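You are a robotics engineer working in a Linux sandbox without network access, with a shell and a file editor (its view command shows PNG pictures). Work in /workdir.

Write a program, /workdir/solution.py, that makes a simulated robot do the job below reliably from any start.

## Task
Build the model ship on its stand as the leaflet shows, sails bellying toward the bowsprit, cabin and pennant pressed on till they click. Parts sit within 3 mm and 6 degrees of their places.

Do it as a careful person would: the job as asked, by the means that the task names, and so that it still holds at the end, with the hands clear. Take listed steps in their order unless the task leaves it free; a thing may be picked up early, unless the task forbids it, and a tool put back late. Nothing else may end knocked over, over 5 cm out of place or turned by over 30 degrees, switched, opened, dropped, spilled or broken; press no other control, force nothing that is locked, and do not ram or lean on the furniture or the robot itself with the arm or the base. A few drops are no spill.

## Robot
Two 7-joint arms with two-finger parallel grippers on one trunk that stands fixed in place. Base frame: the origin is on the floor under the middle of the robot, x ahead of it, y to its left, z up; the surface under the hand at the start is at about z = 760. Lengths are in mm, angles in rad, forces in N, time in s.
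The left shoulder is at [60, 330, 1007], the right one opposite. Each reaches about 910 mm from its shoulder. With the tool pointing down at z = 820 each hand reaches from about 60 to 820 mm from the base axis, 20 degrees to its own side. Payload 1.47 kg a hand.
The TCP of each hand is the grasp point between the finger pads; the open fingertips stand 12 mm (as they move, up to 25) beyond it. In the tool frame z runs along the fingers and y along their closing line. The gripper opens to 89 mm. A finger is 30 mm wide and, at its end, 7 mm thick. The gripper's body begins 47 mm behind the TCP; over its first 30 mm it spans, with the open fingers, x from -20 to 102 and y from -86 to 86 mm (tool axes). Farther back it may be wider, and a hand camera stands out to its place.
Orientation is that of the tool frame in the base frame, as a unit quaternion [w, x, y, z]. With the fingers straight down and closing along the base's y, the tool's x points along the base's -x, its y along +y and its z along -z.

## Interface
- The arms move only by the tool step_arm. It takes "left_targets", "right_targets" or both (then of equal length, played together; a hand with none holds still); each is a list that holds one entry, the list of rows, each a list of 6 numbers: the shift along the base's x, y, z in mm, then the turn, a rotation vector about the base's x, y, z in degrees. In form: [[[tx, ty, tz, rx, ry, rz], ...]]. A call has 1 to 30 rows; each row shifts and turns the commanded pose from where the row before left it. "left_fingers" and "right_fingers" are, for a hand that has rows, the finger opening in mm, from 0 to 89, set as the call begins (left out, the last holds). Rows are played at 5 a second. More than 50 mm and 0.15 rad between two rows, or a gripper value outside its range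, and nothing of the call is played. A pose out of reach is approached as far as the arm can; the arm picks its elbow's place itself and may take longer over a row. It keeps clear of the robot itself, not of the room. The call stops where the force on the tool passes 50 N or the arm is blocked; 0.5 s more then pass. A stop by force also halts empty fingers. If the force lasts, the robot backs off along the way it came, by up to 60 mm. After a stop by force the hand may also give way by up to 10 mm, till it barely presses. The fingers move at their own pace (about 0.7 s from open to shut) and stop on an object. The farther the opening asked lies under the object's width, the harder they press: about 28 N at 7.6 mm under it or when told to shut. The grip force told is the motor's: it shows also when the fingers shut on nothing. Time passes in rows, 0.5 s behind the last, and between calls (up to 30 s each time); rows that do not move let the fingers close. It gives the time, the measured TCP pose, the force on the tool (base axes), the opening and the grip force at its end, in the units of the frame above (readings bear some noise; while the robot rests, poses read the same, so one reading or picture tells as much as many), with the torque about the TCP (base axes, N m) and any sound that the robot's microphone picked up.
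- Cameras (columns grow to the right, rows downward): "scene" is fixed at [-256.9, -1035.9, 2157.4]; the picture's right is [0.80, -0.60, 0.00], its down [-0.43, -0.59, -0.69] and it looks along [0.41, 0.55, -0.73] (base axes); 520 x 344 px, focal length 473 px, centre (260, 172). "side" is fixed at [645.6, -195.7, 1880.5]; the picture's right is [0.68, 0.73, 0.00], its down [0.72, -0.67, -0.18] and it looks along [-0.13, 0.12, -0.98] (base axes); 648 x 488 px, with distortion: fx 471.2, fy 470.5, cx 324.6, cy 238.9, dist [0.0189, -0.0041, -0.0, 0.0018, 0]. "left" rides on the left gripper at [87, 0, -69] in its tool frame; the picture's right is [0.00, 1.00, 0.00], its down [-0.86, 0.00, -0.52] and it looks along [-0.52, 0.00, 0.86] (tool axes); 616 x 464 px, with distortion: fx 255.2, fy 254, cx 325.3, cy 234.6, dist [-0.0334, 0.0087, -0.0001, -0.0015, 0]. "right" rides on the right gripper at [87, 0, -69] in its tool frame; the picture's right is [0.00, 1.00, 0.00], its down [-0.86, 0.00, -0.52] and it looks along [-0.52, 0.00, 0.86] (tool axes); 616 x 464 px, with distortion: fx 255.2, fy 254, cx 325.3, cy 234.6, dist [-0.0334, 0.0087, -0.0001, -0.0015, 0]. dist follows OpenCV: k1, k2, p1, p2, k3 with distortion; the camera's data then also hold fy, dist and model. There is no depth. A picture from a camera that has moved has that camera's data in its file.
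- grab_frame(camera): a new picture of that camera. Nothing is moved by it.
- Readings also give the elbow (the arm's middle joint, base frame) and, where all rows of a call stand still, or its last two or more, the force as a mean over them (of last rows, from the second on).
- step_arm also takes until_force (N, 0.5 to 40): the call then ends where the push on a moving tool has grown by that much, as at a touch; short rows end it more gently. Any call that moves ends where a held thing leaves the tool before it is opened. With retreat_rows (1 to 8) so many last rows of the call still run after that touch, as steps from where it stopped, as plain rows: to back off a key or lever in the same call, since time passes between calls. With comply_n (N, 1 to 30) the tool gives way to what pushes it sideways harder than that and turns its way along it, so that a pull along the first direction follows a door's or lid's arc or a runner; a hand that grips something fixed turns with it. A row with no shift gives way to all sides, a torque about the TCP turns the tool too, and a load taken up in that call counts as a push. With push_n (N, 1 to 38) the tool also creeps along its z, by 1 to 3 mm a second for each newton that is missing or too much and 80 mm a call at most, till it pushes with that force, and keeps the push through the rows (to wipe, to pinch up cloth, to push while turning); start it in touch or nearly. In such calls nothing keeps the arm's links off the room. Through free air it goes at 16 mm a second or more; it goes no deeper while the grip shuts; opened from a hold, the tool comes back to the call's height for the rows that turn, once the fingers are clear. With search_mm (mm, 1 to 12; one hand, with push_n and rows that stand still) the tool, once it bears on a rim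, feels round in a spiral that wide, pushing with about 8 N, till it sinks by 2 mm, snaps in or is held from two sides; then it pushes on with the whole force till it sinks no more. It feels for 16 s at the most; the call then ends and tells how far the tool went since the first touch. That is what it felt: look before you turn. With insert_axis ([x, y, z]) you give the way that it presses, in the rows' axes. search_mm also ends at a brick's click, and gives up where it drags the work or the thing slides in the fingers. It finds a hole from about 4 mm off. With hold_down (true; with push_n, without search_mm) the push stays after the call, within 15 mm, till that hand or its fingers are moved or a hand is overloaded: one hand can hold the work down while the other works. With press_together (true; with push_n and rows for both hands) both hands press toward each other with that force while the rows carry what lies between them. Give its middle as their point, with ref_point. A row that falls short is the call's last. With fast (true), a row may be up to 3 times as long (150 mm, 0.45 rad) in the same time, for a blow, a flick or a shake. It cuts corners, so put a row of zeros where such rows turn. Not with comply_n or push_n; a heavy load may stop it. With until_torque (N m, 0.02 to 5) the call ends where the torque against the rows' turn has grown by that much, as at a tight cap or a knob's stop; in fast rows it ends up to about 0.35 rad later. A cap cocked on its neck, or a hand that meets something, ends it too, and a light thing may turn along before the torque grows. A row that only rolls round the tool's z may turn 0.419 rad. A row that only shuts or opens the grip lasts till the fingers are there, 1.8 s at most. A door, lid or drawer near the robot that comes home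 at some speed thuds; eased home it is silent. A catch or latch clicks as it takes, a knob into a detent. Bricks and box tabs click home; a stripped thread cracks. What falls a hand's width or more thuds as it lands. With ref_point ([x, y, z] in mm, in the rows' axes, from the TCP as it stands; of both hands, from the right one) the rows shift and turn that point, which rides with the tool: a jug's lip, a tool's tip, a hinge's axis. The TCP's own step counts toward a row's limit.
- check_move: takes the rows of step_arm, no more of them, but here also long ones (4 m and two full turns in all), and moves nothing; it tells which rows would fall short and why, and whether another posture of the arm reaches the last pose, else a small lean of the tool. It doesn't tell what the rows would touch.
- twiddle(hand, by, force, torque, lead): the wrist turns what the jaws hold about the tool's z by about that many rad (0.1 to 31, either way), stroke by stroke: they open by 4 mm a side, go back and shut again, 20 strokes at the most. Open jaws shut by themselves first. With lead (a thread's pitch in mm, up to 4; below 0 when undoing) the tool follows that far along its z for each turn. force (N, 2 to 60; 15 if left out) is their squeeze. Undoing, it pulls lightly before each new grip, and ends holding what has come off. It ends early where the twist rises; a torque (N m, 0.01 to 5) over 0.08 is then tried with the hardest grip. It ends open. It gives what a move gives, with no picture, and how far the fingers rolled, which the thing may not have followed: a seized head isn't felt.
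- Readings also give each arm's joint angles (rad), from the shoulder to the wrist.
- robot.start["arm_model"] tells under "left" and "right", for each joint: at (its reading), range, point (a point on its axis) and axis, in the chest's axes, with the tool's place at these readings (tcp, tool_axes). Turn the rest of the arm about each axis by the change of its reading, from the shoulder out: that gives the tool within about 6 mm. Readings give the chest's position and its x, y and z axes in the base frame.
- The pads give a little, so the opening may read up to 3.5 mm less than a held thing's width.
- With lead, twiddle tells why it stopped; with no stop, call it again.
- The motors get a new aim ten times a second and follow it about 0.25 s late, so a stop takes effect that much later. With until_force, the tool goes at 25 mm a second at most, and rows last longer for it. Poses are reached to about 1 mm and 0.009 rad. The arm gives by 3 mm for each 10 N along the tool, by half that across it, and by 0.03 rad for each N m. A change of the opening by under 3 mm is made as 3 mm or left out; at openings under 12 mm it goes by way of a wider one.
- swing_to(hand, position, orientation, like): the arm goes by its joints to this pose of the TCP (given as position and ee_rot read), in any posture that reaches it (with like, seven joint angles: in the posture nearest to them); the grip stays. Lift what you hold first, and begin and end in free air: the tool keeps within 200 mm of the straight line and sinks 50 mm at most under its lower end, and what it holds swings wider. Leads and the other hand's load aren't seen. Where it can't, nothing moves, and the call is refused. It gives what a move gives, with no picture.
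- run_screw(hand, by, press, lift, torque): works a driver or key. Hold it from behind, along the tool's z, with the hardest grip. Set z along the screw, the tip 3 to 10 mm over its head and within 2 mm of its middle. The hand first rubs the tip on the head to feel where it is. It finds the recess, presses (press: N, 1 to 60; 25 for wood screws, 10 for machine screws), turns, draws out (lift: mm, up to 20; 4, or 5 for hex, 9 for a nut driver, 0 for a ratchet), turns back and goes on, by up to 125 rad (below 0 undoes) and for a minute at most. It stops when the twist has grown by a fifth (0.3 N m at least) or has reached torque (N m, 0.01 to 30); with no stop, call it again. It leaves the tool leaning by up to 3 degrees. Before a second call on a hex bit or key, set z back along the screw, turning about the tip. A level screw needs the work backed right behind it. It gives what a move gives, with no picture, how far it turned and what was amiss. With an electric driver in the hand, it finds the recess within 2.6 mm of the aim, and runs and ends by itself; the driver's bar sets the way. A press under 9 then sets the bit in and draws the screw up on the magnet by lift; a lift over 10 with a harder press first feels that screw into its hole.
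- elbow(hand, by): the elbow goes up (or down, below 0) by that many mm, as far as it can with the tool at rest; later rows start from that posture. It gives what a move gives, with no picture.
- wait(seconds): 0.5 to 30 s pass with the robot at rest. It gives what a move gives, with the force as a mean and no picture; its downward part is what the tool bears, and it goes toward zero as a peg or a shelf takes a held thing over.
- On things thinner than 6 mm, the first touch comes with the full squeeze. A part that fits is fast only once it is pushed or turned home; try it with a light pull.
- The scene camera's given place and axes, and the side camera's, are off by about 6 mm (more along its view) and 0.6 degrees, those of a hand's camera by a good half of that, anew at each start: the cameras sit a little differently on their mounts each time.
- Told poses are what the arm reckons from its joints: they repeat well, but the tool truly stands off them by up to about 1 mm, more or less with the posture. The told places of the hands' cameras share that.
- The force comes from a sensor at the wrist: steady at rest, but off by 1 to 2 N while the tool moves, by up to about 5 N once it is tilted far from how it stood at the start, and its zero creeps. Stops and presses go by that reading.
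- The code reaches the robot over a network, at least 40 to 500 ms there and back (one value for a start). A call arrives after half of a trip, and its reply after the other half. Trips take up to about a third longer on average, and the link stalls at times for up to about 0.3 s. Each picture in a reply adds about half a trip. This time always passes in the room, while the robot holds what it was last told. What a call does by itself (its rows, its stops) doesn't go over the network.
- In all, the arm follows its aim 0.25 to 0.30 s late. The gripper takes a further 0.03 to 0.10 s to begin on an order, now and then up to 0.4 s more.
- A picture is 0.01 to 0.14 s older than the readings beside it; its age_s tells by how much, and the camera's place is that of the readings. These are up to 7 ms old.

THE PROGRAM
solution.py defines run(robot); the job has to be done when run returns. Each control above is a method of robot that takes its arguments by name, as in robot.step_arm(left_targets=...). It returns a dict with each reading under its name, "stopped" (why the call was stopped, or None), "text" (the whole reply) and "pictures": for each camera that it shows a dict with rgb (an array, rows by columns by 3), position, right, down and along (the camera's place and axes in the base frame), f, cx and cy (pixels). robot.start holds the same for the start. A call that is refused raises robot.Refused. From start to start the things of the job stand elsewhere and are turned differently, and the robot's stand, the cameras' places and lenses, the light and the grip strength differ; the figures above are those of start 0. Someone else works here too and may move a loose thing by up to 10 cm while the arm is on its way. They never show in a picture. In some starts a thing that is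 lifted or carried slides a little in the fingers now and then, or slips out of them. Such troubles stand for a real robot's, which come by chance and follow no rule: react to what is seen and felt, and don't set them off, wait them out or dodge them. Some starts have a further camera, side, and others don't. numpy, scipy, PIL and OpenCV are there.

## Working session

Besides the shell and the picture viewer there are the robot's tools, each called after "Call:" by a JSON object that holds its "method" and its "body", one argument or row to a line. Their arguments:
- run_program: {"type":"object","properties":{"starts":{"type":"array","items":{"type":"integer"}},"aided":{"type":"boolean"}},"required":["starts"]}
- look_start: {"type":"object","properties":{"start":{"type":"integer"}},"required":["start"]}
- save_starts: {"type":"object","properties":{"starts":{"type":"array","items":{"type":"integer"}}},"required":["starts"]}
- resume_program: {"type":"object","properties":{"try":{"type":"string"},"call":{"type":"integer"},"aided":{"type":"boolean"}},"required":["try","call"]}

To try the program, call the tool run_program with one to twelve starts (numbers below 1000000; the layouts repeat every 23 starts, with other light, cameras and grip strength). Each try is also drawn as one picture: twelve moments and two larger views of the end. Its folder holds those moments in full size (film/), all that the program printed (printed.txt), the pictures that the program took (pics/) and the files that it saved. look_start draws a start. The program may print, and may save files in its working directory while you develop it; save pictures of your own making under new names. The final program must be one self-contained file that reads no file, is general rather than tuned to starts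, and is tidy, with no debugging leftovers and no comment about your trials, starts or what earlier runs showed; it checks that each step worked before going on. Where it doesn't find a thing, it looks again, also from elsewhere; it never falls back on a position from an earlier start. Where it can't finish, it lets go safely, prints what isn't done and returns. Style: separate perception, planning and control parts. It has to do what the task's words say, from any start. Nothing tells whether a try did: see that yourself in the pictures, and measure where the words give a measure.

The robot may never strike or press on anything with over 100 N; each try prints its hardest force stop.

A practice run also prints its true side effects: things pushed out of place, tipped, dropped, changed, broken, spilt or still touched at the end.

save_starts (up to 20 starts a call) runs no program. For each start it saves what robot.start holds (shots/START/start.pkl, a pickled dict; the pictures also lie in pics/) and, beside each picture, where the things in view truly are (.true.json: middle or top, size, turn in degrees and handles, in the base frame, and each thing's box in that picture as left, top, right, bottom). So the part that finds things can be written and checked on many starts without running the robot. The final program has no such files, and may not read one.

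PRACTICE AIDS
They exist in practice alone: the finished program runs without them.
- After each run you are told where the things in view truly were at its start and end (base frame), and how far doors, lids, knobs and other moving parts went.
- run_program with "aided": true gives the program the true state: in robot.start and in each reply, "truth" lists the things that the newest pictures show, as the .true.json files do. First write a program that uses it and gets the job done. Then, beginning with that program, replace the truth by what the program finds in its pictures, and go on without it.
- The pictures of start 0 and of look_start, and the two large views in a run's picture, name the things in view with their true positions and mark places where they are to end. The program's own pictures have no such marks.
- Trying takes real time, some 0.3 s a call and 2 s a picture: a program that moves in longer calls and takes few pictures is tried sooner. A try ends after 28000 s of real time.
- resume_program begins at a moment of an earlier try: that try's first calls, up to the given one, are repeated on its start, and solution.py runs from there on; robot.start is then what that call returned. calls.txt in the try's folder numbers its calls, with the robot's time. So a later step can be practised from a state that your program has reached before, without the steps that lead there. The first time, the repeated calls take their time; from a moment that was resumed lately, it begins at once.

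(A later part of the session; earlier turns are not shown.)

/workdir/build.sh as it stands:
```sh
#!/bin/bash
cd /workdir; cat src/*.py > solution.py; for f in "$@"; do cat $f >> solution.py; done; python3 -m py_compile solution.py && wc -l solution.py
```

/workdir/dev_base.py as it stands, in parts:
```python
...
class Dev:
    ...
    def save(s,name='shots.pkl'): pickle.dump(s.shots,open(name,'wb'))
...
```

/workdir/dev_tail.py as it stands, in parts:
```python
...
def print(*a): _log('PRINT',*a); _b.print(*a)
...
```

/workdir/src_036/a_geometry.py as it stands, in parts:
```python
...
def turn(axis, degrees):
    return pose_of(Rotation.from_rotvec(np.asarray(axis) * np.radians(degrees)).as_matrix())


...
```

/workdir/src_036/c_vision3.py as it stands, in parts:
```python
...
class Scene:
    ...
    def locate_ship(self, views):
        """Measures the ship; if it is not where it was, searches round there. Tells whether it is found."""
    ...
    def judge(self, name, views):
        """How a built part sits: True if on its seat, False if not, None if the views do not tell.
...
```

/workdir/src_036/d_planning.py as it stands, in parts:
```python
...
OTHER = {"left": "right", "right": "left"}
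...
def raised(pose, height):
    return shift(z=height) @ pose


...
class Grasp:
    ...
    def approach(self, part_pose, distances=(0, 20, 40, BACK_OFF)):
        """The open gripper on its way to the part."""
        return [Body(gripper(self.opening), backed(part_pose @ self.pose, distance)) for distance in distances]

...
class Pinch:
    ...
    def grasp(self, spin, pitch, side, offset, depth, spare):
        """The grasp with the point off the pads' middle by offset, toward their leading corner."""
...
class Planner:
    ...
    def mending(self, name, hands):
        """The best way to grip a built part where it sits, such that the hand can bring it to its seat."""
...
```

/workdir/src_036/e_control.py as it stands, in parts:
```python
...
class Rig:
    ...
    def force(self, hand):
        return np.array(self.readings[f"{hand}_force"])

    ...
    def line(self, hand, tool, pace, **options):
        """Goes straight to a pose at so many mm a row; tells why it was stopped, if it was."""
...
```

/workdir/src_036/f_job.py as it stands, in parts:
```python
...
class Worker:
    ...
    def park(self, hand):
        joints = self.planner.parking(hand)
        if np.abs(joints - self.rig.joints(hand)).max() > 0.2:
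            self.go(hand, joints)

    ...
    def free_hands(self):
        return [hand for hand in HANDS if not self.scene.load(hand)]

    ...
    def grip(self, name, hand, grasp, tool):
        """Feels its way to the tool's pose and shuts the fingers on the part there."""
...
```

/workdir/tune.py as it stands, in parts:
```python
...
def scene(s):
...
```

```bash
cd /workdir && sed -n 1,170p src/b_shapes.py && ls runs | tail -8 && cat runs/036_start110/printed.txt | head -60
```

```text
# ======================================================================================
# The shapes of the things
# ======================================================================================

# A part's frame has its origin on the face that it is seated on, x toward the bow and z up.
OPEN = 89.0
TABLE = 760.0
BOARD = TABLE + 9
# The keel's height over the table, the deck's over the keel, and how far the yards are turned (degrees).
KEEL, DECK, BRACE = 35.0, 44.5, -25.2
STUDS = {"cabin": -94.3, "bowsprit": 91.8}
MAST_HOLES = {"tall mast": 1.7, "middle mast": 50.7, "short mast": -47.2}
MAST_HEIGHTS = {"tall mast": 183.1, "middle mast": 148, "short mast": 113.1}
# Each sail: the height and half length of its yard, and the height of its foot.
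SAILS = {"tall mast": [(73.8, 43.8, 38), (115.4, 35.8, 79.7), (157.1, 27.8, 121.3)],
         "middle mast": [(77.1, 40.7, 38), (122.1, 32.7, 83)],
         "short mast": [(87.1, 37.8, 38.2)]}
# Half the hull's beam at the deck, from stern to bow.
DECK_LINE = np.array([(-125, 18.7), (-100, 22.4), (-70, 25.1), (-40, 26.2), (0, 26.5), (30, 26.3),
                      (50, 25.2), (70, 22.4), (90, 17.3), (110, 8.7), (125, 0.5)])


def post(half, base, tip, chamfer):
    """A square post with a chamfered tip."""
    shoulder = tip - np.sign(tip - base) * chamfer
    return np.vstack([box(half, half, (base, shoulder)), box(half - chamfer, half - chamfer, (tip,))])


def sheet(corners, half):
    return np.vstack([np.add(corners, half * Y), np.add(corners, -half * Y)])


def stand_shape():
    slab = 18.6
    pieces = [Piece("slab", "white", box(99.5, 42, (0, slab))),
              Piece("plate", "brass", box(40, (-42.9, -42), (3, 15)), 0)]
    for x, radius in ((-45.2, 2.8), (40, 4.3)):
        foot, waist, flange, top = 10.6, (26.4, 5.5), 10.4, 48.2
        for name, profile in (("foot", [(slab, foot), (22.3, foot), waist]),
                              ("flange", [waist, (34.7, flange), (KEEL, flange)]),
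                              ("pin", [(KEEL, radius), (top - 2, radius), (top, radius - 1.5)])):
            pieces.append(Piece(name, "brass", lathe(profile, (x, 0, 0))))
    return Shape(pieces)


def hull_ring(z, stern, bow, beam, inset=0.0):
    """The hull's outline at a height: the deck's, drawn in to these ends and this half beam."""
    x, y = DECK_LINE.T
    x, y = np.interp(x, x[[0, -1]], (stern, bow)), y * beam / y.max()
    x, y = np.clip(x, x[0] + inset, x[-1] - 2 * inset), np.maximum(y - inset * np.hypot(1, np.gradient(y, x)), 0)
    return np.c_[np.r_[x, x], np.r_[y, -y], np.full(2 * len(x), z)]


def hull_shape():
    rings = [(0, -100.7, 100, 11.9), (12.2, -109.7, 109.6, 22.7), (28.4, -121.8, 119.9, 28),
             (34.6, -122.4, 122.9, 27.5), (DECK, -124.9, 125.8, 27.6)]
    pieces = [Piece("side", colour, np.vstack([hull_ring(*low), hull_ring(*high)]), 0.3)
              for colour, low, high in zip(("red", "brown", "white", "brown"), rings, rings[1:])]
    deck = hull_ring(DECK, -125, 125, 26.8, 1.3)
    pieces.append(Piece("deck", "oak", np.vstack([deck - 0.1 * Z, deck + 0.02 * Z])))
    hole = 5.3
    pieces += [Piece("hole", "black", box(hole, hole, 0.05) + (x, 0, DECK)) for x in MAST_HOLES.values()]
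    pieces += [Piece("stud", "navy", post(6, 0, 8.2, 1.8) + (STUDS["cabin"], 0, DECK)),
               Piece("stud", "red", post(4, 0, 9.5, 1.4) + (STUDS["bowsprit"], 0, DECK))]
    return Shape(pieces)


def cabin_shape():
    eaves, wall, pitch = 21.8, 20.9, 13
    pieces = [Piece("walls", "navy", box(21.7, wall, (0, eaves))),
              Piece("roof", "oak", box(23.6, 22.3, (eaves, 25.9))),
              Piece("socket", "black", box(6, 6, 0.05), 0)]
    window = box(4.4, wall + 0.2, (8, 17.4))
    return Shape(pieces + [Piece("window", "yellow", window + place * pitch * X) for place in (-1, 0, 1)])


def bowsprit_shape():
    spar_end, head, stay_end = (59.6, 0, 29.6), (7.8, 0, 59.4), (58.9, 0, 30.6)
    return Shape([Piece("block", "red", box((-11, 16.6), 8.8, (0, 16.5))),
                  Piece("spar", "brown", rod((12, 0, 9.9), spar_end, 3, 1.7)),
                  Piece("staff", "brown", rod((7.7, 0, 16), head, 0.6)),
                  Piece("stay", "brown", rod(stay_end, head, 0.7)),
                  Piece("jib", "cream", sheet([(58, 0, 31), (15, 0, 58), (18, 0, 18)], 0.4), 0)])


def pennant_shape():
    cap, staff, neck = 7.4, 1.7, 18.1
    flag = sheet([(1, 0, 25.4), (1, 0, 39), (30.1, 0, 32.6)], 0.17)
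    return Shape([Piece("cap", "yellow", lathe([(0, cap), (13.2, cap), (neck, staff)])),
                  Piece("staff", "yellow", lathe([(neck - 1, staff), (39.3, staff)], sides=10)),
                  Piece("flag", "red", carry(turn(Z, 4), flag))])


def sail_pieces(top, half, foot):
    """A sail under its yard as flat patches: three across, and three down with the stripe between."""
    drops = (0, 0.38, 0.63, 1)
    pieces = []
    for band, column in itertools.product(range(3), range(3)):
        across, drop = box(np.linspace(-1, 1, 4)[column:column + 2], drops[band:band + 2]).T
        belly = 6.5 + 12.9 * (1 - 0.61 * across ** 2) * np.sin(2.47 * drop)
        width = across * (half - 4.3 + 6.5 * drop)
        height = top - 1.5 + drop * (foot + 4.1 * (1 - across ** 2) - top)
        patch = np.c_[belly, width, height]
        pieces.append(Piece("sail", "red" if band == 1 else "cream", np.vstack([patch, patch + 0.3 * X]), 0.3))
    return pieces


def mast_shape(name):
    top, knob, collar = MAST_HEIGHTS[name], 8, 12.1
    knob_profile = [(top - 22.1, 3.9), (top - 18, knob), (top - 1, knob), (top, knob - 0.8)]
    pieces = [Piece("peg", "oak", post(5.1, 0, -16.9, 2.2)),
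              Piece("collar", "brown", lathe([(0, collar), (2.8, collar), (5.3, 5)])),
              Piece("shaft", "brown", lathe([(5, 3.8), (top - 21, 3.2)])),
              Piece("knob", "white" if name == "tall mast" else "oak", lathe(knob_profile))]
    if name == "tall mast":
        pin, tip = 2.9, top + 9.9
        pieces.append(Piece("pin", "brass", lathe([(top, pin), (tip - 1.5, pin), (tip, pin - 1)], sides=12)))
    rigging = []
    for height, half, foot in SAILS[name]:
        yard = rod(-half * Y, half * Y, 1.6) + (5.7, 0, height)
        rigging += [Piece("yard", "brown", yard)] + sail_pieces(height, half, foot)
    for piece in rigging:
        piece.points = carry(turn(Z, BRACE), piece.points)
    return Shape(pieces + rigging)


def board_shape():
    return Shape([Piece("board", "wood", box(154.4, 118.6, (0, BOARD - TABLE)))])


def fingertip(opening):
    """How far the fingertips stand beyond the TCP."""
    return np.sqrt(52 ** 2 - ((opening - 21) / 2) ** 2) - 27.3


@lru_cache(maxsize=None)
def gripper_shape(opening):
    tip, half = fingertip(opening), opening / 2
    pieces = [Piece("body", "white", np.vstack([box((-22, 28), 51, (-47,)), box(37, 51, (-80, -150))]), 0),
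              Piece("plug", "black", box((-55, -30), 17, (-112, -78)), 0),
              Piece("camera", "black", np.vstack([box((73, 106), 15, (-95, -66)), box((37,), 15, (-125, -105))]), 0),
              Piece("wrist", "white", lathe([(-285, 40), (-150, 40)], sides=8), 0)]
    pad = np.vstack([box(15, (half + 1.5, half + 8), (tip - 39, tip - 1.1)), box(13.9, (half,), (tip - 38, tip - 1.4))])
    back = box(6.7, (half + 6, half + 15.2), (tip - 45, tip - 9.6))
    knuckle = box(10, (half + 4, half + 20), (tip - 56, tip - 40))
    link = np.vstack([box(8, (half + 4, half + 20), (tip - 45,)), box(8, (10, 52 + 0.37 * opening), (-65, -42))])
    for side in (-1, 1):
        pieces += [Piece(name, "black", points * (1, side, 1), float(name in ("pad", "back")))
                   for name, points in (("pad", pad), ("back", back), ("knuckle", knuckle), ("link", link))]
    return Shape(pieces)


def solid_shape(name):
    """A part as the fingers meet it: to them, a sail fills the whole plane of its yard."""
    sails = [box((4.1, 7), half + 2, (foot - 2, top)) for top, half, foot in SAILS.get(name, ())]
    return Shape(SHAPES[name].pieces + [Piece("sail", "cream", carry(turn(Z, BRACE), sail)) for sail in sails])


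SHAPES = {"stand": stand_shape(), "hull": hull_shape(), "cabin": cabin_shape(), "bowsprit": bowsprit_shape(),
          "pennant": pennant_shape(), "board": board_shape(), **{name: mast_shape(name) for name in MAST_HOLES}}
SOLIDS = {name: solid_shape(name) for name in SHAPES}

# The parts in the leaflet's order: what each one goes onto, its pose there, and how deep it engages.
ORDER = ("stand", "hull", "cabin", "bowsprit", "tall mast", "short mast", "middle mast", "pennant")
BASES = {**dict.fromkeys(ORDER[2:], "hull"), "hull": "stand", "pennant": "tall mast"}
SEATS = {"hull": shift(z=KEEL), "pennant": shift(z=MAST_HEIGHTS["tall mast"]),
         **{name: shift(x, 0, DECK) for name, x in {**STUDS, **MAST_HOLES}.items()}}
DEPTHS = {"stand": 0.0, "hull": 13.2, "cabin": 8.2, "bowsprit": 9.5, "pennant": 9.9, **dict.fromkeys(MAST_HOLES, 16.9)}
035_start31
036_start106
036_start107
036_start108
036_start109
036_start110
036_start111
038_start110
Setback: stopped in row 6 (left hand): the held thing left the tool; the commanded pose is now the measured one.
Setback: stopped (left hand): the held thing left the tool; the commanded pose is now the measured one.
Setback: the tall mast does not sit in its place.
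Setback: there is no way to move the pennant.
Setback: there is no way to move the pennant.
Setback: there is no way to move the pennant.
Setback: there is no way to move the pennant.
Setback: there is no way to move the pennant.
Setback: there is no way to move the pennant.
Setback: there is no way to move the pennant.
Setback: there is no way to move the pennant.
Setback: there is no way to move the pennant.
Setback: there is no way to move the pennant.
Setback: there is no way to move the pennant.
Setback: there is no way to move the pennant.
Setback: there is no way to move the pennant.
Setback: there is no way to move the pennant.
Setback: there is no way to move the pennant.
Setback: there is no way to move the pennant.
Setback: there is no way to move the pennant.
Setback: there is no way to move the pennant.
Setback: there is no way to move the pennant.
Setback: there is no way to move the pennant.
Setback: there is no way to move the pennant.
Setback: there is no way to move the pennant.
Not done: the pennant is not fitted.
```

```bash
cd /workdir && ls runs/036_start110 && sed -n 640,790p runs/036_start110/calls.txt | cut -c1-260
```

```text
calls.txt
dev.pkl
film
film.png
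pics
printed.txt
solution.py
640 1151.9 s step_arm
641 1153.1 s wait
642 1153.4 s grab_frame
643 1169.7 s step_arm
644 1171.2 s step_arm
645 1174.4 s swing_to
646 1176.0 s swing_to
647 1177.5 s swing_to
648 1179.4 s swing_to
649 1181.0 s step_arm
650 1182.4 s step_arm
651 1183.7 s wait
652 1184.0 s grab_frame
653 1185.9 s step_arm
654 1187.2 s wait
655 1187.5 s grab_frame
656 1189.0 s step_arm
657 1190.3 s wait
658 1190.5 s grab_frame
659 1193.1 s step_arm
660 1194.1 s step_arm
661 1200.5 s step_arm
662 1201.9 s step_arm
663 1203.9 s step_arm
664 1205.1 s wait
665 1205.4 s grab_frame
666 1207.2 s step_arm
667 1209.2 s swing_to
668 1211.0 s wait
669 1212.6 s step_arm
670 1214.5 s swing_to
671 1215.8 s wait
672 1216.0 s grab_frame
673 1218.6 s swing_to
674 1220.7 s swing_to
675 1221.9 s wait
676 1222.2 s grab_frame
677 1224.4 s swing_to
678 1226.1 s swing_to
679 1228.6 s swing_to
680 1229.9 s wait
681 1230.1 s grab_frame
682 1242.5 s step_arm
683 1244.8 s swing_to
684 1246.9 s swing_to
685 1249.0 s swing_to
686 1251.2 s swing_to
687 1252.8 s step_arm
688 1254.2 s step_arm
689 1255.5 s wait
690 1255.7 s grab_frame
691 1257.7 s step_arm
692 1259.0 s wait
693 1259.2 s grab_frame
694 1260.8 s step_arm
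695 1262.1 s wait
696 1262.3 s grab_frame
697 1264.8 s step_arm
698 1265.8 s step_arm
699 1271.8 s step_arm
700 1273.0 s step_arm
701 1275.0 s step_arm
702 1276.3 s wait
703 1276.5 s grab_frame
704 1280.7 s swing_to
705 1282.3 s swing_to
706 1283.7 s swing_to
707 1285.1 s swing_to
708 1286.3 s step_arm
709 1287.6 s wait
710 1287.8 s grab_frame
711 1289.2 s step_arm
712 1290.5 s wait
713 1290.7 s grab_frame
714 1297.8 s step_arm
715 1299.1 s wait
716 1299.3 s grab_frame
717 1305.9 s step_arm
718 1309.8 s step_arm
719 1311.0 s step_arm
720 1312.0 s step_arm
721 1317.3 s step_arm
722 1318.3 s step_arm
723 1319.5 s step_arm
724 1321.7 s step_arm
725 1323.3 s step_arm
726 1324.7 s step_arm
727 1326.0 s wait
728 1326.2 s grab_frame
729 1328.0 s step_arm
730 1329.4 s wait
731 1329.6 s grab_frame
732 1337.0 s swing_to
733 1339.0 s swing_to
734 1341.4 s swing_to
735 1342.4 s step_arm
736 1345.0 s swing_to
737 1347.4 s swing_to
738 1349.0 s swing_to
739 1350.8 s step_arm
740 1352.2 s step_arm
741 1353.8 s step_arm
742 1355.0 s wait
743 1355.3 s grab_frame
744 1356.9 s step_arm
745 1358.1 s wait
746 1358.4 s grab_frame
747 1359.9 s step_arm
748 1361.2 s wait
749 1361.4 s grab_frame
750 1367.1 s step_arm
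751 1368.1 s step_arm
752 1374.1 s step_arm
753 1375.7 s step_arm
754 1377.3 s step_arm
755 1378.5 s step_arm
756 1379.7 s step_arm
757 1380.9 s step_arm
758 1382.1 s step_arm
759 1383.3 s step_arm
760 1384.5 s step_arm
761 1385.7 s step_arm
762 1386.9 s step_arm
763 1388.1 s step_arm
764 1389.3 s step_arm
765 1390.5 s step_arm
766 1391.7 s step_arm
767 1392.9 s step_arm
768 1394.1 s step_arm
769 1395.3 s step_arm
770 1396.5 s step_arm
771 1397.7 s step_arm
772 1398.9 s step_arm
773 1399.9 s step_arm
774 1401.0 s step_arm
775 1403.2 s step_arm
776 1404.6 s step_arm
777 1406.0 s step_arm
778 1407.3 s wait
779 1407.6 s grab_frame
780 1409.1 s step_arm
781 1410.4 s wait
782 1410.7 s grab_frame
783 1412.4 s step_arm
784 1413.7 s wait
785 1414.0 s grab_frame
786 1420.2 s step_arm
787 1421.8 s swing_to
788 1423.2 s swing_to
789 1424.7 s swing_to
790 1426.9 s step_arm
```

```bash
cd /workdir && cat > hook.py <<'EOF'
def _tr(b,tag):
    r=b.rig.robot.grab_frame(camera='scene'); print(tag,[(t['name'][:4],t['centre'],t['yaw'],t['tilt'],t['foot_top_z']) for t in r['truth'] if t['name'][:4] in('penn','tall','hull','stan','disp')])
def _hook(b):
    name='pennant'; _tr(b,'before')
    option=b.planner.mending(name,b.free_hands()); hand,grasp=option.hand,option.grasp
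    b.park(OTHER[hand]); views=b.approach(option,b.scene.parts[name].pose@grasp.pose); b.scene.locate_ship(views); b.scene.judge(name,views)
    pose=b.scene.parts[name].pose; b.grip(name,hand,grasp,pose@grasp.pose); _tr(b,'gripped')
    print(b.rig.line(hand,raised(pose,8)@grasp.pose,2.0,until_force=6.0),b.rig.force(hand)); _tr(b,'lifted')
    print(b.rig.line(hand,raised(pose,1)@grasp.pose,2.0,until_force=6.0),b.rig.force(hand)); _tr(b,'down')
    for a in (8,16,24):
        print(b.rig.line(hand,raised(pose,1)@turn(Z,a)@grasp.pose,2.0),b.rig.force(hand),b.rig.readings[hand+'_wrist_torque']); _tr(b,'twist%d'%a)
    raise SystemExit(str(b.clicked))
EOF
python3 mkres.py 036 110 732 hook.py
```

```text
2841 solution.py
fake
```

Call:
{"method": "resume_program", "body": {
  "try": "036_start110",
  "call": 732,
  "aided": true
}}

```text
start 110: the program ran to its end; ended at 1386 s after 29 calls; force stops 0; side effects: ship main is still touched; ship pennant is still touched; picture: runs/039_start110/film.png
truly, at the start (base frame, mm): ship stand middle [645.0, 26.0, 784.0], turned 170.0 degrees; ship hull middle [725.0, 260.0, 796.0], turned -90.0 degrees; short mast middle [615.0, -218.0, 778.0], turned 74.0 degrees; tall mast middle [554.0, -335.0, 777.0], turned 54.0 degrees; middle mast middle [746.0, -351.0, 780.0], turned -70.0 degrees; bowsprit middle [605.0, 138.0, 799.0], turned 64.0 degrees; stern cabin middle [640.0, 352.0, 782.0], turned 64.0 degrees; pennant cap middle [585.0, 253.0, 789.0], turned -110.0 degrees; ship parts board middle [665.0, -355.0, 774.0], turned -90.0 degrees; ship parts board middle [665.0, 255.0, 771.0], turned -90.0 degrees
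truly, at the end (base frame, mm): ship stand middle [668.0, -12.0, 784.0], turned -90.0 degrees; ship hull middle [668.0, -12.0, 823.0], turned -89.0 degrees; short mast middle [663.0, 28.0, 888.0], turned -89.0 degrees; tall mast middle [665.0, -22.0, 929.0], turned -80.0 degrees; middle mast middle [665.0, -70.0, 906.0], turned -90.0 degrees; bowsprit middle [670.0, -129.0, 870.0], turned -89.0 degrees; stern cabin middle [666.0, 82.0, 853.0], turned -89.0 degrees; pennant cap middle [668.0, -23.0, 1046.0], turned -83.0 degrees; leaflet middle [930.0, -70.0, 893.0], turned -90.0 degrees; ship parts board middle [665.0, 255.0, 771.0], turned -90.0 degrees; ship parts board middle [665.0, -355.0, 774.0], turned -90.0 degrees
before [('tall', [664.0, -22.0, 928.0], -89.0, 0, [823.0, 1033.0]), ('penn', [667.0, -24.0, 1044.0], -92.0, 0, [1024.0, 1064.0])]
gripped [('tall', [664.0, -21.0, 928.0], -89.0, 0, [823.0, 1033.0]), ('penn', [667.0, -24.0, 1044.0], -92.0, 0, [1024.0, 1064.0])]
None [-0.1 -1.7 -0.3]
lifted [('tall', [664.0, -22.0, 937.0], -89.0, 0, [832.0, 1042.0]), ('penn', [667.0, -24.0, 1053.0], -92.0, 0, [1033.0, 1073.0])]
None [ 0.  -1.9 -0.4]
down [('tall', [664.0, -21.0, 929.0], -89.0, 0, [823.0, 1034.0]), ('penn', [667.0, -23.0, 1045.0], -92.0, 0, [1025.0, 1065.0])]
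None [ 0.2 -1.1 -0.1] [0.23, 0.02, -0.03]
twist8 [('tall', [665.0, -22.0, 929.0], -81.0, 0, [824.0, 1034.0]), ('penn', [668.0, -24.0, 1045.0], -84.0, 0, [1025.0, 1065.0])]
None [ 0.3 -2.   0.2] [0.2, 0.01, -0.1]
twist16 [('tall', [665.0, -22.0, 929.0], -80.0, 0, [824.0, 1034.0]), ('penn', [668.0, -23.0, 1045.0], -82.0, 0, [1025.0, 1066.0])]
None [ 0.  -2.1  0.1] [0.24, -0.02, -0.05]
twist24 [('tall', [665.0, -22.0, 929.0], -80.0, 0, [824.0, 1034.0]), ('penn', [668.0, -23.0, 1046.0], -83.0, 0, [1025.0, 1066.0])]
Traceback (most recent call last):
  File "solution.py", line 2809, in run
    try: _run(robot)
         ~~~~^^^^^^^
  File "solution.py", line 2828, in _run
    b.survey=lambda: _hook(b); b.build()
                               ~~~~~~~^^
  File "solution.py", line 2708, in build
    self.survey()
    ~~~~~~~~~~~^^
  File "solution.py", line 2828, in <lambda>
    b.survey=lambda: _hook(b); b.build()
                     ~~~~~^^^
  File "solution.py", line 2841, in _hook
    raise SystemExit(str(b.clicked))
SystemExit: {'cabin'}
```

```bash
cd /workdir && grep -n "def " src/d_planning.py && sed -n '/def surroundings/,/^    def [a-z_]*(self, [a-z, ]*):$/p' src/d_planning.py | head -40 && sed -n '/def mending/,/def pressing/p' src/d_planning.py && sed -n '/def shoving/,/^$/p' src/d_planning.py
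```

```text
31:    def __init__(self, start, hand):
42:    def forward(self, joints):
55:    def tool_at(self, joints):
58:    def strain(self, joints):
64:    def solve(self, tools, joints, rounds=26, ease=0.2):
85:    def postures(self, tools):
100:    def follows(self, joints, tool):
105:    def bones(self, joints):
110:def gap(one, other, limit):
120:def clearance(bodies, obstacles, limit):
128:def lowest(body):
132:def backed(tool, distance):
136:def raised(pose, height):
149:    def approach(self, part_pose, distances=(0, 20, 40, BACK_OFF)):
153:    def suits(self, name):
181:    def grasp(self, spin, pitch, side, offset, depth, spare):
192:    def usual_grasps(self):
199:    def random_grasp(self, pose, random):
210:def pinches_of(name):
252:def grasps_of(name):
256:def layings_of(name):
267:def goals_of(name, goal):
272:def ship_up_to(name, berth):
280:def pokes(point):
330:    def __init__(self, start, scene, rig):
338:    def obstacles(self, *but):
341:    def hand_bodies(self, hand, tool, *but):
346:    def links(self, hand, joints):
351:    def surroundings(self, hand, *but):
357:    def arm_clearance(self, hand, joints, obstacles, limit):
362:    def room_at(self, hand, joints, obstacles, limit, wary=True):
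369:    def can_slide(self, hand, tool, margin):
378:    def way_out(self, hand, joints):
400:    def waypoints(self, hand, start, goal):
411:    def path(self, hand, goal, wary=True):
421:        def progress(one, other):
432:        def grow(tree, target):
458:    def hops(self, hand, start, end):
472:    def parking(self, hand):
482:    def vantage(self, hand, point, distance, taken):
504:    def from_above(pose, grasps):
510:    def options(self, pose, grasps, obstacles, height, hands=HANDS):
535:    def mountings(self, name, goal, grasps, hands=HANDS):
540:    def pickings(self, name, tries=0):
548:    def mending(self, name, hands):
558:    def pressing(self, hand, point):
567:    def escapes(self, name):
573:        def merit(step):
585:    def shoving(self, name):
606:    def fetching(self, name, goal, efforts=(0, 3000, 15000)):
620:    def handover(self, name, goal, holdings):
638:    def meeting(self, name, giving, taking, goal):
673:    def covers(self, name):
677:        def caught(lower, upper):
684:    def intruders(self, berth):
689:    def cornered(self, berth):
691:        def effort(name, tries):
703:    def berth(self):
713:    def layings(self, name, grasp):
724:    def spots(self, name, held, laying, berth):
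747:    def scope(self, name, grasp):
751:    def layby(self, name, held, berth):
764:    def relay(self, name, berth):
    def surroundings(self, hand, *but):
        """All that a hand must keep clear of: the room, and the other arm with its load."""
        other = OTHER[hand]
        arm = self.hand_bodies(other, self.rig.tool(other), *but) + [self.links(other, self.rig.joints(other))]
        return self.obstacles(*but) + arm

    def arm_clearance(self, hand, joints, obstacles, limit):
    def mending(self, name, hands):
        """The best way to grip a built part where it sits, such that the hand can bring it to its seat."""
        grasps = [grasp for grasp in grasps_of(name) if grasp.firm]
        for pose in (self.scene.seat(name), self.scene.parts[name].pose):
            options = self.options(pose, grasps, self.obstacles(name), 3, hands)
            grasps = list(dict.fromkeys(option.grasp for option in options))
        if not options:
            raise Setback(f"there is no way to get at the {name}")
        return options[0]

    def pressing(self, hand, point):
    def shoving(self, name):
        """How to push a part into the open: where the shut fingertips start, and their shift."""
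        part, obstacles, tips = self.scene.parts[name], self.obstacles(name), gripper(0)
        bulk = carry(part.pose, part.shape.bulk)
        through = list(pokes(np.r_[bulk[:2], self.scene.ground(bulk) + 1]))
        self.nooks.append(self.scene.middle(name))
        for step in self.escapes(name)[:40]:
            starts = []
            for poke in self.random.choice(through, 40):
                for back in range(10, 160, 5):
                    start = replace(poke, pose=shift(*-back * unit(step)) @ poke.pose)
                    if gap(Body(tips, start.pose), part, 4) >= 4:
                        break
                way = [Body(tips, shift(*share * step) @ start.pose) for share in np.linspace(0, 1, 6)]
                if clearance(way, obstacles, 2) >= 2:
                    starts.append(start)
            for option in self.options(np.eye(4), starts, obstacles + [part], 30):
                if self.arms[option.hand].follows(option.joints, shift(*step) @ option.grasp.pose):
                    return option, step
        raise Setback(f"there is no way to move the {name}")
```

```bash
cd /workdir && sed -n 1,175p src/d_planning.py; awk '{print $1,$2,$4}' runs/036_start110/calls.txt | sed -n 930,1080p | tr '\n' ';' | sed 's/step_arm/st/g; s/swing_to/SW/g; s/grab_frame/PIC/g'
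```

```text
# ======================================================================================
# Planning
# ======================================================================================

DOWN = turn(Y, 180)
SIDES = {"left": 1, "right": -1}
OTHER = {"left": "right", "right": "left"}
# About how far the hand goes for a radian of each joint.
LEVERS = np.array([700, 700, 500, 500, 300, 400, 120])
# How far a hand stands back from a part, lifts it, and holds it over its place.
BACK_OFF, LIFT, HOVER = 65.0, 45.0, 28.0
# The room that a hand has at the ends of a swing, and on its way.
FREE_AIR, MARGIN = 24.0, 20.0
# The room that the ship and the hands' work on it take, about the stand.
SHIP_ROOM = obstacle(box(100, 42, (0, 20)), box(18, 72, (0, 60)), box((-125, 150), 45, (30, 300)))


class Setback(Exception):
    """Something did not go as planned."""


class Refusal(Setback):
    """The robot refused a call, and nothing moved."""


class Arm:
    """An arm's kinematics, for many postures at once."""

    def __init__(self, start, hand):
        model = start["arm_model"][hand]
        chest = pose_of(np.transpose(start["chest axes"]), start["chest position"])
        self.zero = np.array(model["at"])
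        self.low, self.high = np.transpose(model["range"]) + [[0.12], [-0.12]]
        self.low[3], self.high[3] = 0.55, 2.6
        self.points = carry(chest, model["point"])
        self.axes = unit(np.array(model["axis"]) @ chest[:3, :3].T)
        self.tool = chest @ pose_of(np.transpose(model["tool_axes"]), model["tcp"])
        self.parked = self.postures(shift(400, SIDES[hand] * 560, 1120) @ DOWN)[0][0]

    def forward(self, joints):
        """The tool's poses, and the points and directions of the joints' axes."""
        angles = np.atleast_2d(joints) - self.zero
        link = np.tile(np.eye(4), (len(angles), 1, 1))
        points, axes = np.empty((2, len(angles), 7, 3))
        for index, (point, axis) in enumerate(zip(self.points, self.axes)):
            points[:, index], axes[:, index] = link[:, :3, :3] @ point + link[:, :3, 3], link[:, :3, :3] @ axis
            cross, angle = np.cross(np.eye(3), axis), angles[:, index, None, None]
            bend = np.eye(3) + np.sin(angle) * cross + (1 - np.cos(angle)) * cross @ cross
            link[:, :3, :3] = link[:, :3, :3] @ bend
            link[:, :3, 3] = points[:, index] - link[:, :3, :3] @ point
        return link @ self.tool, points, axes

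    def tool_at(self, joints):
        return self.forward(joints)[0][0]

    def strain(self, joints):
        """How awkward postures are, and how that changes with each joint."""
        weights = np.array([0.15, 0.05, 0.5, 0, 0.05, 0, 0])
        over = np.maximum(joints - self.high + 0.45, 0) + np.minimum(joints - self.low - 0.45, 0)
        return (weights * joints ** 2 + 8 * over ** 2).sum(-1), weights * joints + 8 * over

    def solve(self, tools, joints, rounds=26, ease=0.2):
        """Postures near the given ones that put the tool at these poses, and whether they do."""
        tools, joints = np.reshape(tools, (-1, 4, 4)), np.array(joints, float, ndmin=2)
        for left in range(rounds, -1, -1):
            reached, points, axes = self.forward(joints)
            spin = Rotation.from_matrix(tools[:, :3, :3] @ reached[:, :3, :3].transpose(0, 2, 1)).as_rotvec()
            error = np.c_[(tools - reached)[:, :3, 3] / 300, spin]
            if not left:
                return joints, np.abs(error).max(1) < 0.003
            effect = np.concatenate([np.cross(axes, reached[:, None, :3, 3] - points) / 300, axes], 2)
            relief = -self.strain(joints)[1] * (ease if left > 6 else 0)
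            system = effect.transpose(0, 2, 1) @ effect + np.eye(6) * (0.003 if left > 6 else 1e-4)
            missing = error - np.einsum("nj,njk->nk", relief, effect)
            step = relief + (effect @ np.linalg.solve(system, missing[..., None]))[..., 0]
            joints = joints + step * np.minimum(1, 0.5 / (np.abs(step).max(1, keepdims=True) + 1e-9))
            if ease and left > 12:
                joints[:, 6] = (joints[:, 6] + np.pi) % (2 * np.pi) - np.pi
                joints[:, :6] = joints[:, :6].clip(self.low[:6], self.high[:6])
            else:
                joints = joints.clip(self.low, self.high)

    def postures(self, tools):
        """For each pose of the tool the easiest posture and its strain, which is endless out of reach."""
        tools = np.reshape(tools, (-1, 4, 4))
        wrists = carry(shift(*-self.points[0]), tools[:, :3, 3] - 200 * tools[:, :3, 2])
        seeds = np.tile([0, 0.3, 0, 1.5, 0, 1.2, 0], (3, len(tools), 1))
        seeds[..., 0] = np.arctan2(wrists[:, 1], wrists[:, 0]) * np.sign(self.axes[0, 2])
        seeds[..., 4] = np.array([0, -1.2, 1.2])[:, None]
        seeds, tools = seeds.reshape(-1, 7), np.tile(tools, (3, 1, 1))
        tool_axes = self.forward(seeds)[0][:, :3, :2]
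        roll = np.einsum("nij,ni->jn", tool_axes, tools[:, :3, 0])
        seeds[:, 6] = np.arctan2(roll[1], roll[0]) * np.sign(self.axes[6] @ self.tool[:3, 2])
        joints, reached = self.solve(tools, seeds)
        strains = np.where(reached, self.strain(joints)[0], np.inf).reshape(3, -1)
        return joints.reshape(3, -1, 7)[strains.argmin(0), np.arange(strains.shape[1])], strains.min(0)

    def follows(self, joints, tool):
        """Whether the arm gets from a posture to a nearby pose of the tool without a large change."""
        end, reached = self.solve(tool, joints, rounds=8, ease=0)
        return reached[0] and np.abs(end - joints).max() < 1.0

    def bones(self, joints):
        """The ends of the rods that stand for the arm's links."""
        return self.forward(joints)[1][0, [1, 2, 3, 4, 6]]


def gap(one, other, limit):
    """How far apart two bodies in the room are, as far as that is under the limit."""
    relative = inverse(one.pose) @ other.pose
    apart = np.linalg.norm(carry(relative, other.shape.centre) - one.shape.centre)
    if apart > one.shape.radius + other.shape.radius + limit:
        return limit
    limit = one.shape.nearest(carry(relative, other.shape.wire), limit)
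    return limit if limit <= 0 else other.shape.nearest(carry(inverse(relative), one.shape.wire), limit)


def clearance(bodies, obstacles, limit):
    for body, other in itertools.product(bodies, obstacles):
        limit = gap(body, other, limit)
        if limit <= 0:
            break
    return limit


def lowest(body):
    return carry(body.pose, body.shape.corners)[:, 2].min()


def backed(tool, distance):
    return tool @ shift(z=-distance)


def raised(pose, height):
    return shift(z=height) @ pose


@dataclass(eq=False)
class Grasp:
    """The tool's pose in a part's frame. A firm grasp suits putting the part on."""
    pose: np.ndarray
    width: float
    opening: float
    cost: float
    firm: bool

    def approach(self, part_pose, distances=(0, 20, 40, BACK_OFF)):
        """The open gripper on its way to the part."""
        return [Body(gripper(self.opening), backed(part_pose @ self.pose, distance)) for distance in distances]

    def suits(self, name):
        """Whether the gripper meets the part with its pads alone, and only where it is meant to."""
        part = Body(SOLIDS[name], np.eye(4))
        return (clearance(self.approach(part.pose, (0, 25)), [part], 2) > 0.8
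                and gap(Body(gripper(self.width + 3), self.pose), part, 2) > 0.3)


@dataclass
class Pinch:
    """A place where a part can be gripped.

    The fingers close along a line through the point, and come from the way, pitched about that line
    by so many degrees at most. Their tips pass the point by depth. Where the part is round, both
    directions may be spun about its upright axis. The point may be off the pads' middle by play,
    and the fingers come wider than the part by spare.
    """
    point: tuple
    closing: np.ndarray
    way: np.ndarray
    width: float
    depth: float
    pitch: float
    cost: float = 0.0
930 1663.4 st;931 1665.0 st;932 1666.5 st;933 1667.8 wait;934 1668.0 PIC;935 1669.7 st;936 1671.0 wait;937 1671.3 PIC;938 1672.8 st;939 1674.0 wait;940 1674.3 PIC;941 1679.4 st;942 1680.6 st;943 1686.8 st;944 1688.0 st;945 1689.5 st;946 1690.7 st;947 1691.9 st;948 1693.1 st;949 1694.3 st;950 1695.5 st;951 1696.7 st;952 1697.9 st;953 1699.1 st;954 1700.3 st;955 1701.5 st;956 1702.7 st;957 1703.9 st;958 1705.2 st;959 1706.4 st;960 1707.6 st;961 1708.8 st;962 1709.9 st;963 1711.1 st;964 1712.3 st;965 1713.5 st;966 1714.7 st;967 1715.9 st;968 1717.1 st;969 1718.3 st;970 1719.5 st;971 1720.7 st;972 1722.0 st;973 1723.2 st;974 1724.4 st;975 1725.6 st;976 1726.7 st;977 1727.9 st;978 1729.1 st;979 1730.3 st;980 1731.5 st;981 1732.7 st;982 1734.9 st;983 1736.3 st;984 1737.8 st;985 1739.1 wait;986 1739.4 PIC;987 1740.9 st;988 1742.2 wait;989 1742.5 PIC;990 1744.0 st;991 1745.3 wait;992 1745.5 PIC;993 1752.5 SW;994 1754.0 SW;995 1755.7 SW;996 1757.9 st;997 1760.8 SW;998 1762.2 SW;999 1763.5 SW;1000 1765.5 st;1001 1766.9 st;1002 1768.3 st;1003 1769.6 wait;1004 1769.9 PIC;1005 1771.9 st;1006 1773.2 wait;1007 1773.5 PIC;1008 1775.0 st;1009 1776.2 wait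;1010 1776.5 PIC;1011 1782.2 st;1012 1783.2 st;1013 1789.3 st;1014 1790.7 st;1015 1792.3 st;1016 1794.5 st;1017 1795.4 st;1018 1796.6 st;1019 1798.8 st;1020 1800.2 st;1021 1801.6 st;1022 1802.9 wait;1023 1803.2 PIC;1024 1805.1 st;1025 1806.3 wait;1026 1806.6 PIC;1027 1808.3 st;1028 1809.6 wait;1029 1809.8 PIC;1030 1833.4 SW;1031 1835.5 SW;1032 1838.0 SW;1033 1839.8 SW;1034 1841.9 SW;1035 1843.9 SW;1036 1845.2 wait;1037 1845.4 PIC;1038 1850.7 SW;1039 1853.6 SW;1040 1855.6 SW;1041 1857.7 SW;1042 1859.8 SW;1043 1861.1 SW;1044 1862.4 wait;1045 1862.7 PIC;1046 1864.6 SW;1047 1866.0 SW;1048 1867.2 wait;1049 1867.5 PIC;1050 1889.5 wait;1051 1891.0 SW;1052 1892.3 wait;1053 1892.6 PIC;1054 1896.0 SW;1055 1897.7 SW;1056 1900.4 SW;1057 1903.1 SW;1058 1904.7 SW;1059 1906.0 wait;1060 1906.2 PIC;1061 1909.7 SW;1062 1912.0 SW;1063 1914.3 SW;1064 1916.1 SW;1065 1918.3 SW;1066 1919.5 wait;1067 1919.8 PIC;1068 1940.6 st;1069 1941.8 st;1070 1949.0 SW;1071 1951.0 SW;1072 1952.6 SW;1073 1954.1 SW;1074 1956.1 SW;1075 1957.5 SW;1076 1959.0 SW;1077 1960.6 st;1078 1962.0 st;1079 1963.2 wait;1080 1963.5 PIC;
```

```bash
cd /workdir && ls runs/036_start110/pics | tail -150 | tr '\n' ' ' | sed 's/\.json//g' | cut -c1-2500; cat sheet.py; sed -n 176,262p src/d_planning.py; sed -n 505,548p src/d_planning.py
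```

```text
497_right 497_right.png 507_right 507_right.png 510_right 510_right.png 513_right 513_right.png 523_right 523_right.png 526_right 526_right.png 529_right 529_right.png 537_right 537_right.png 555_left 555_left.png 559_left 559_left.png 562_left 562_left.png 570_left 570_left.png 583_left 583_left.png 586_left 586_left.png 589_left 589_left.png 599_left 599_left.png 602_left 602_left.png 605_left 605_left.png 618_right 618_right.png 621_right 621_right.png 624_right 624_right.png 631_right 631_right.png 646_left 646_left.png 649_left 649_left.png 652_left 652_left.png 660_left 660_left.png 672_left 672_left.png 675_left 675_left.png 678_left 678_left.png 681_left 681_left.png 691_left 691_left.png 694_left 694_left.png 697_left 697_left.png 708_left 708_left.png 711_left 711_left.png 714_left 714_left.png 721_left 721_left.png 728_left 728_left.png 732_left 732_left.png 737_left 737_left.png 747_left 747_left.png 750_left 750_left.png 753_left 753_left.png 760_left 760_left.png 767_left 767_left.png 770_left 770_left.png 773_left 773_left.png 786_left 786_left.png 789_left 789_left.png 801_right 801_right.png 804_right 804_right.png 807_right 807_right.png 838_right 838_right.png 841_right 841_right.png 844_right 844_right.png 857_left 857_left.png 860_left 860_left.png 863_left 863_left.png 877_left 877_left.png 880_left 880_left.png 883_left 883_left.png 895_right 895_right.png 898_right 898_right.png 901_right 901_right.png 940_right 940_right.png 943_right 943_right.png 946_right 946_right.png 958_left 958_left.png 961_left 961_left.png 964_left 964_left.png 978_left 978_left.png 981_left 981_left.png 984_left 984_left.png 996_right 996_right.png 999_right 999_right.png 
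"sheet.py RUN START first last [step]: contact sheet of a run's pictures (by position in the list)"
import sys,glob
from PIL import Image, ImageDraw
d=f'runs/{sys.argv[1]}_start{sys.argv[2]}/pics/'; names=sorted(f for f in glob.glob(d+'*.png') if '/000_' not in f); names.sort(key=lambda n:int(n.split('/')[-1].split('_')[0])); print(len(names))
a=[int(x) for x in sys.argv[3:]]; names=names[a[0]:a[1] or None:a[2] if len(a)>2 else 1]
W,H,C=370,278,5
im=Image.new('RGB',(W*C,H*((len(names)+C-1)//C)))
for i,n in enumerate(names):
    p=Image.open(n).convert('RGB').rotate(180).resize((W,H),Image.LANCZOS); ImageDraw.Draw(p).text((5,5),n.split('/')[-1],fill=(255,0,255)); im.paste(p,((i%C)*W,(i//C)*H))
im.save('v/a.png')
    firm: bool = False
    spare: float = 14.0
    round: bool = False
    play: float = 11.0

    def grasp(self, spin, pitch, side, offset, depth, spare):
        """The grasp with the point off the pads' middle by offset, toward their leading corner."""
        closing, way = carry(turn(Z, spin), [self.closing, self.way])
        along = carry(turn(closing, pitch), way)
        axes = np.c_[np.cross(side * closing, along), side * closing, along]
        place = self.point + axes @ (offset * (-1 if axes[:, 0] @ way > 0 else 1), 0, depth - fingertip(self.width))
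        cost = (self.cost + 0.06 * abs(offset) + 0.3 * (self.depth - depth) + 0.8 * min(abs(pitch) / 45, 1.5) ** 2
                + 3 * (1 - spare / self.spare))
        firm = self.firm and abs(pitch) <= 55
        return Grasp(pose_of(axes, place), self.width, min(self.width + spare, OPEN), cost, firm)

    def usual_grasps(self):
        pitches = [pitch for pitch in (0, 15, 30, 45, 60, 90, 120, 150, 180) if pitch <= self.pitch]
        pitches = sorted({*pitches, *np.negative(pitches)})
        for spin, pitch, side in itertools.product(range(0, 180, 30) if self.round else (0,), pitches, (1, -1)):
            for offset in (0, 8) if pitch else (0,):
                yield self.grasp(spin, pitch, side, offset, self.depth, self.spare)

    def random_grasp(self, pose, random):
        """Any grasp here; on a round part that lies, the closing line is about level."""
        spin = random.uniform(0, 180) * self.round
        if self.round and lean(pose) > 40:
            steepest = np.arctan2(pose[2, 1], pose[2, 0]) - np.arctan2(self.closing[1], self.closing[0])
            spin = np.degrees(steepest) + random.normal(90, 3)
        return self.grasp(spin, random.uniform(-1, 1) * self.pitch, random.choice((1, -1)),
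                          random.uniform(-1, 1) * self.play, random.uniform(0.55, 1) * self.depth,
                          random.choice((self.spare, 6)))


def pinches_of(name):
    if name == "stand":
        yield Pinch((0, 0, 10), Y, -Z, 84, 6, 30, firm=True)
        yield Pinch((0, 0, 9), Z, Y, 18.6, 25, 180, 3)
    elif name == "hull":
        for x in (-10, -70, 50):
            yield Pinch((x, 0, 37), Y, -Z, 55, 16, 180, abs(x + 10) / 30, firm=x == -10, spare=18)
            yield Pinch((x, 0, 29), Y, Z, 55.5, 7, 45, 2 + abs(x + 10) / 30, spare=18)
            yield Pinch((x + 30, 0, 22), Z, Y, 44.5, 8, 180, 2 + abs(x + 10) / 30, spare=24)
    elif name == "cabin":
        for closing, width in ((Y, 44.7), (X, 47.1)):
            yield Pinch((0, 0, 21), closing, -Z, width, 13, 180, firm=True, spare=18)
            yield Pinch((0, 0, 4), closing, Z, width - 3, 5, 45, 2, spare=18)
        for way in (X, Y, -X, -Y):
            yield Pinch(13 * (Z - way), Z, way, 25.9, 5, 45, 2)
    elif name == "bowsprit":
        spar = unit(np.array([0.92, 0, 0.38]))
        yield Pinch((1, 0, 10), Y, -Z, 17.7, 6.5, 180, firm=True)
        yield Pinch((-4, 0, 8), Z, Y, 16.5, 5, 180, 2)
        for side in (1, -1):
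            yield Pinch((2, side * 10.5, 8), Z, unit(-X - side * Y), 16.5, 0, 0, 2, play=1)
        yield Pinch((42, 0, 22.3), Y, -spar, 4.4, 5, 180, 3)
        yield Pinch((42, 0, 22.3), np.cross(spar, Y), -spar, 4.4, 5, 180, 3)
    elif name == "pennant":
        yield Pinch((0, 0, 7.5), Y, -Z, 14.8, 5.5, 180, firm=True, spare=12, round=True)
        yield Pinch((0, 0, 3), Y, Z, 14.8, 5, 45, 1, spare=12, round=True)
        for depth, pitch, cost in ((7, 180, 2.5), (2, 45, 3)):
            yield Pinch((0, 0, 30), Y, -Z, 3.2, depth, pitch, cost, firm=True, spare=12)
    else:
        for depth, pitch, cost in ((10, 15, 0), (7.5, 120, 0.2)):
            yield Pinch((0, 0, MAST_HEIGHTS[name] - 9), Y, -Z, 16, depth, pitch, cost, firm=True, spare=12, round=True)
        # Fingers that come square to the shaft's foot would jam between collar and sail, so these come aslant.
        for way in [carry(turn(Z, BRACE + roll), X) for roll in range(-30, 31, 15)]:
            yield Pinch((0, 0, 32.4), np.cross(Z, way), unit(way + 0.6 * Z), 7.6, 0, 0, play=2)
        for closing in (X, Y):
            yield Pinch((0, 0, -10), closing, Z, 10.1, 8, 120, 2)
        yield Pinch((0, 0, 1.4), Y, Z, 24.1, 6, 120, 3, round=True)
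        for yard, _, _ in SAILS[name][:2]:
            yield Pinch((0, 0, yard - 21), carry(turn(Z, BRACE), Y), carry(turn(Z, BRACE), X), 7.2, 3, 0, 3.5)


@lru_cache(maxsize=None)
def grasps_of(name):
    return [grasp for pinch in pinches_of(name) for grasp in pinch.usual_grasps() if grasp.suits(name)]


def layings_of(name):
    """The attitudes in which a part can be laid down, with their drawbacks."""
    if name in MAST_HOLES:
        return [(turn(Y, pitch) @ turn(Z, spin - BRACE), abs(pitch - 90) / 5 + spin / 90)
                for pitch in (90, 68) for spin in (0, 180)]
    sides, ends, over = [turn(X, 90), turn(X, -90)], [turn(Y, -90), turn(Y, 90)], [turn(X, 180)]
    tumbled = {"stand": [], "hull": sides + over, "cabin": sides + ends + over,
        """The grasps that come down on a part at this pose, and stay over the table."""
        tools = [pose @ grasp.pose for grasp in grasps]
        return [grasp for grasp, tool in zip(grasps, tools)
                if tool[2, 2] < -0.3 and lowest(Body(gripper(grasp.opening), tool)) > TABLE + 1]

    def options(self, pose, grasps, obstacles, height, hands=HANDS):
        """The ways to have a part at a pose, and to take it from there or set it there from a height."""
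        grasps = self.from_above(pose, grasps)
        if not grasps:
            return []
        tools = np.array([pose @ grasp.pose for grasp in grasps])
        rooms, found = {}, []
        for hand in hands:
            arm, parked = self.arms[hand], self.links(OTHER[hand], self.arms[OTHER[hand]].parked)
            joints, strains = arm.postures(tools)
            for other_tools in (backed(tools, BACK_OFF), raised(tools, height)):
                others, reached = arm.solve(other_tools, joints, rounds=8, ease=0)
                strains = np.where(reached, np.maximum(strains, arm.strain(others)[0]), np.inf)
            for index in np.flatnonzero(strains < 4):
                grasp, tool = grasps[index], tools[index]
                if index not in rooms:
                    shut = [Body(gripper(grasp.width + 2), raised(tool, up)) for up in np.linspace(0, height, 4)]
                    rooms[index] = clearance(grasp.approach(pose) + shut, obstacles, 10)
                if (rooms[index] > 0.8 and clearance(grasp.approach(pose, (0, BACK_OFF)), [parked], MARGIN) >= MARGIN
                        and self.arm_clearance(hand, joints[index], obstacles + [parked], MARGIN) >= MARGIN):
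                    tried = sum(close(tool, other, 15, 25) for other in self.tried)
                    cost = grasp.cost + strains[index] + 2 * (1 + tool[2, 2]) + 0.15 * (10 - rooms[index]) + 4 * tried
                    found.append(Option(hand, grasp, joints[index], cost))
        return sorted(found, key=lambda option: option.cost)

    def mountings(self, name, goal, grasps, hands=HANDS):
        """The ways to put a part on at its goal with any of these grasps."""
        firm = [grasp for grasp in grasps if grasp.firm]
        return self.options(goal, firm, self.obstacles(name), DEPTHS[name] + HOVER, hands)

    def pickings(self, name, tries=0):
        """The ways to pick a part up with its usual grasps, and with so many random ones."""
        pose, pinches, grasps = self.scene.parts[name].pose, list(pinches_of(name)), list(grasps_of(name))
        for pinch in pinches:
            extra = self.from_above(pose, [pinch.random_grasp(pose, self.random) for _ in range(tries // len(pinches))])
            grasps += itertools.islice((grasp for grasp in extra if grasp.suits(name)), tries // 50)
        return self.options(pose, grasps, self.obstacles(name), LIFT)

    def mending(self, name, hands):
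```

```bash
cd /workdir && ls runs/036_start110/pics/*.png | sed 's/.*\///' | sort -n | cat -n | sed -n '/ *1[0-9][0-9][0-9]_/p' | head -24 | tr '\n' ' '; python3 - <<'EOF'
import glob
from PIL import Image, ImageDraw
d='runs/036_start110/pics/'; names=sorted(glob.glob(d+'*.png'),key=lambda n:int(n.split('/')[-1].split('_')[0]))
sel=[n for n in names if 1055<=int(n.split('/')[-1].split('_')[0])<=1100][:6]
im=Image.new('RGB',(616*3,464*2))
for i,n in enumerate(sel):
    p=Image.open(n).convert('RGB').rotate(180); ImageDraw.Draw(p).text((5,5),n.split('/')[-1],fill=(255,0,255)); im.paste(p,((i%3)*616,(i//3)*464))
im.save('v/a.png')
EOF
```

```text
   165	1002_right.png    166	1049_right.png    167	1052_right.png    168	1055_right.png    169	1067_left.png    170	1070_left.png    171	1073_left.png    172	1087_left.png    173	1090_left.png    174	1093_left.png    175	1101_right.png    176	1109_right.png    177	1113_right.png    178	1117_right.png    179	1125_right.png    180	1132_right.png    181	1145_right.png    182	1148_right.png    183	1151_right.png    184	1158_right.png    185	1177_left.png    186	1180_left.png    187	1183_left.png    188	1191_left.png 
```

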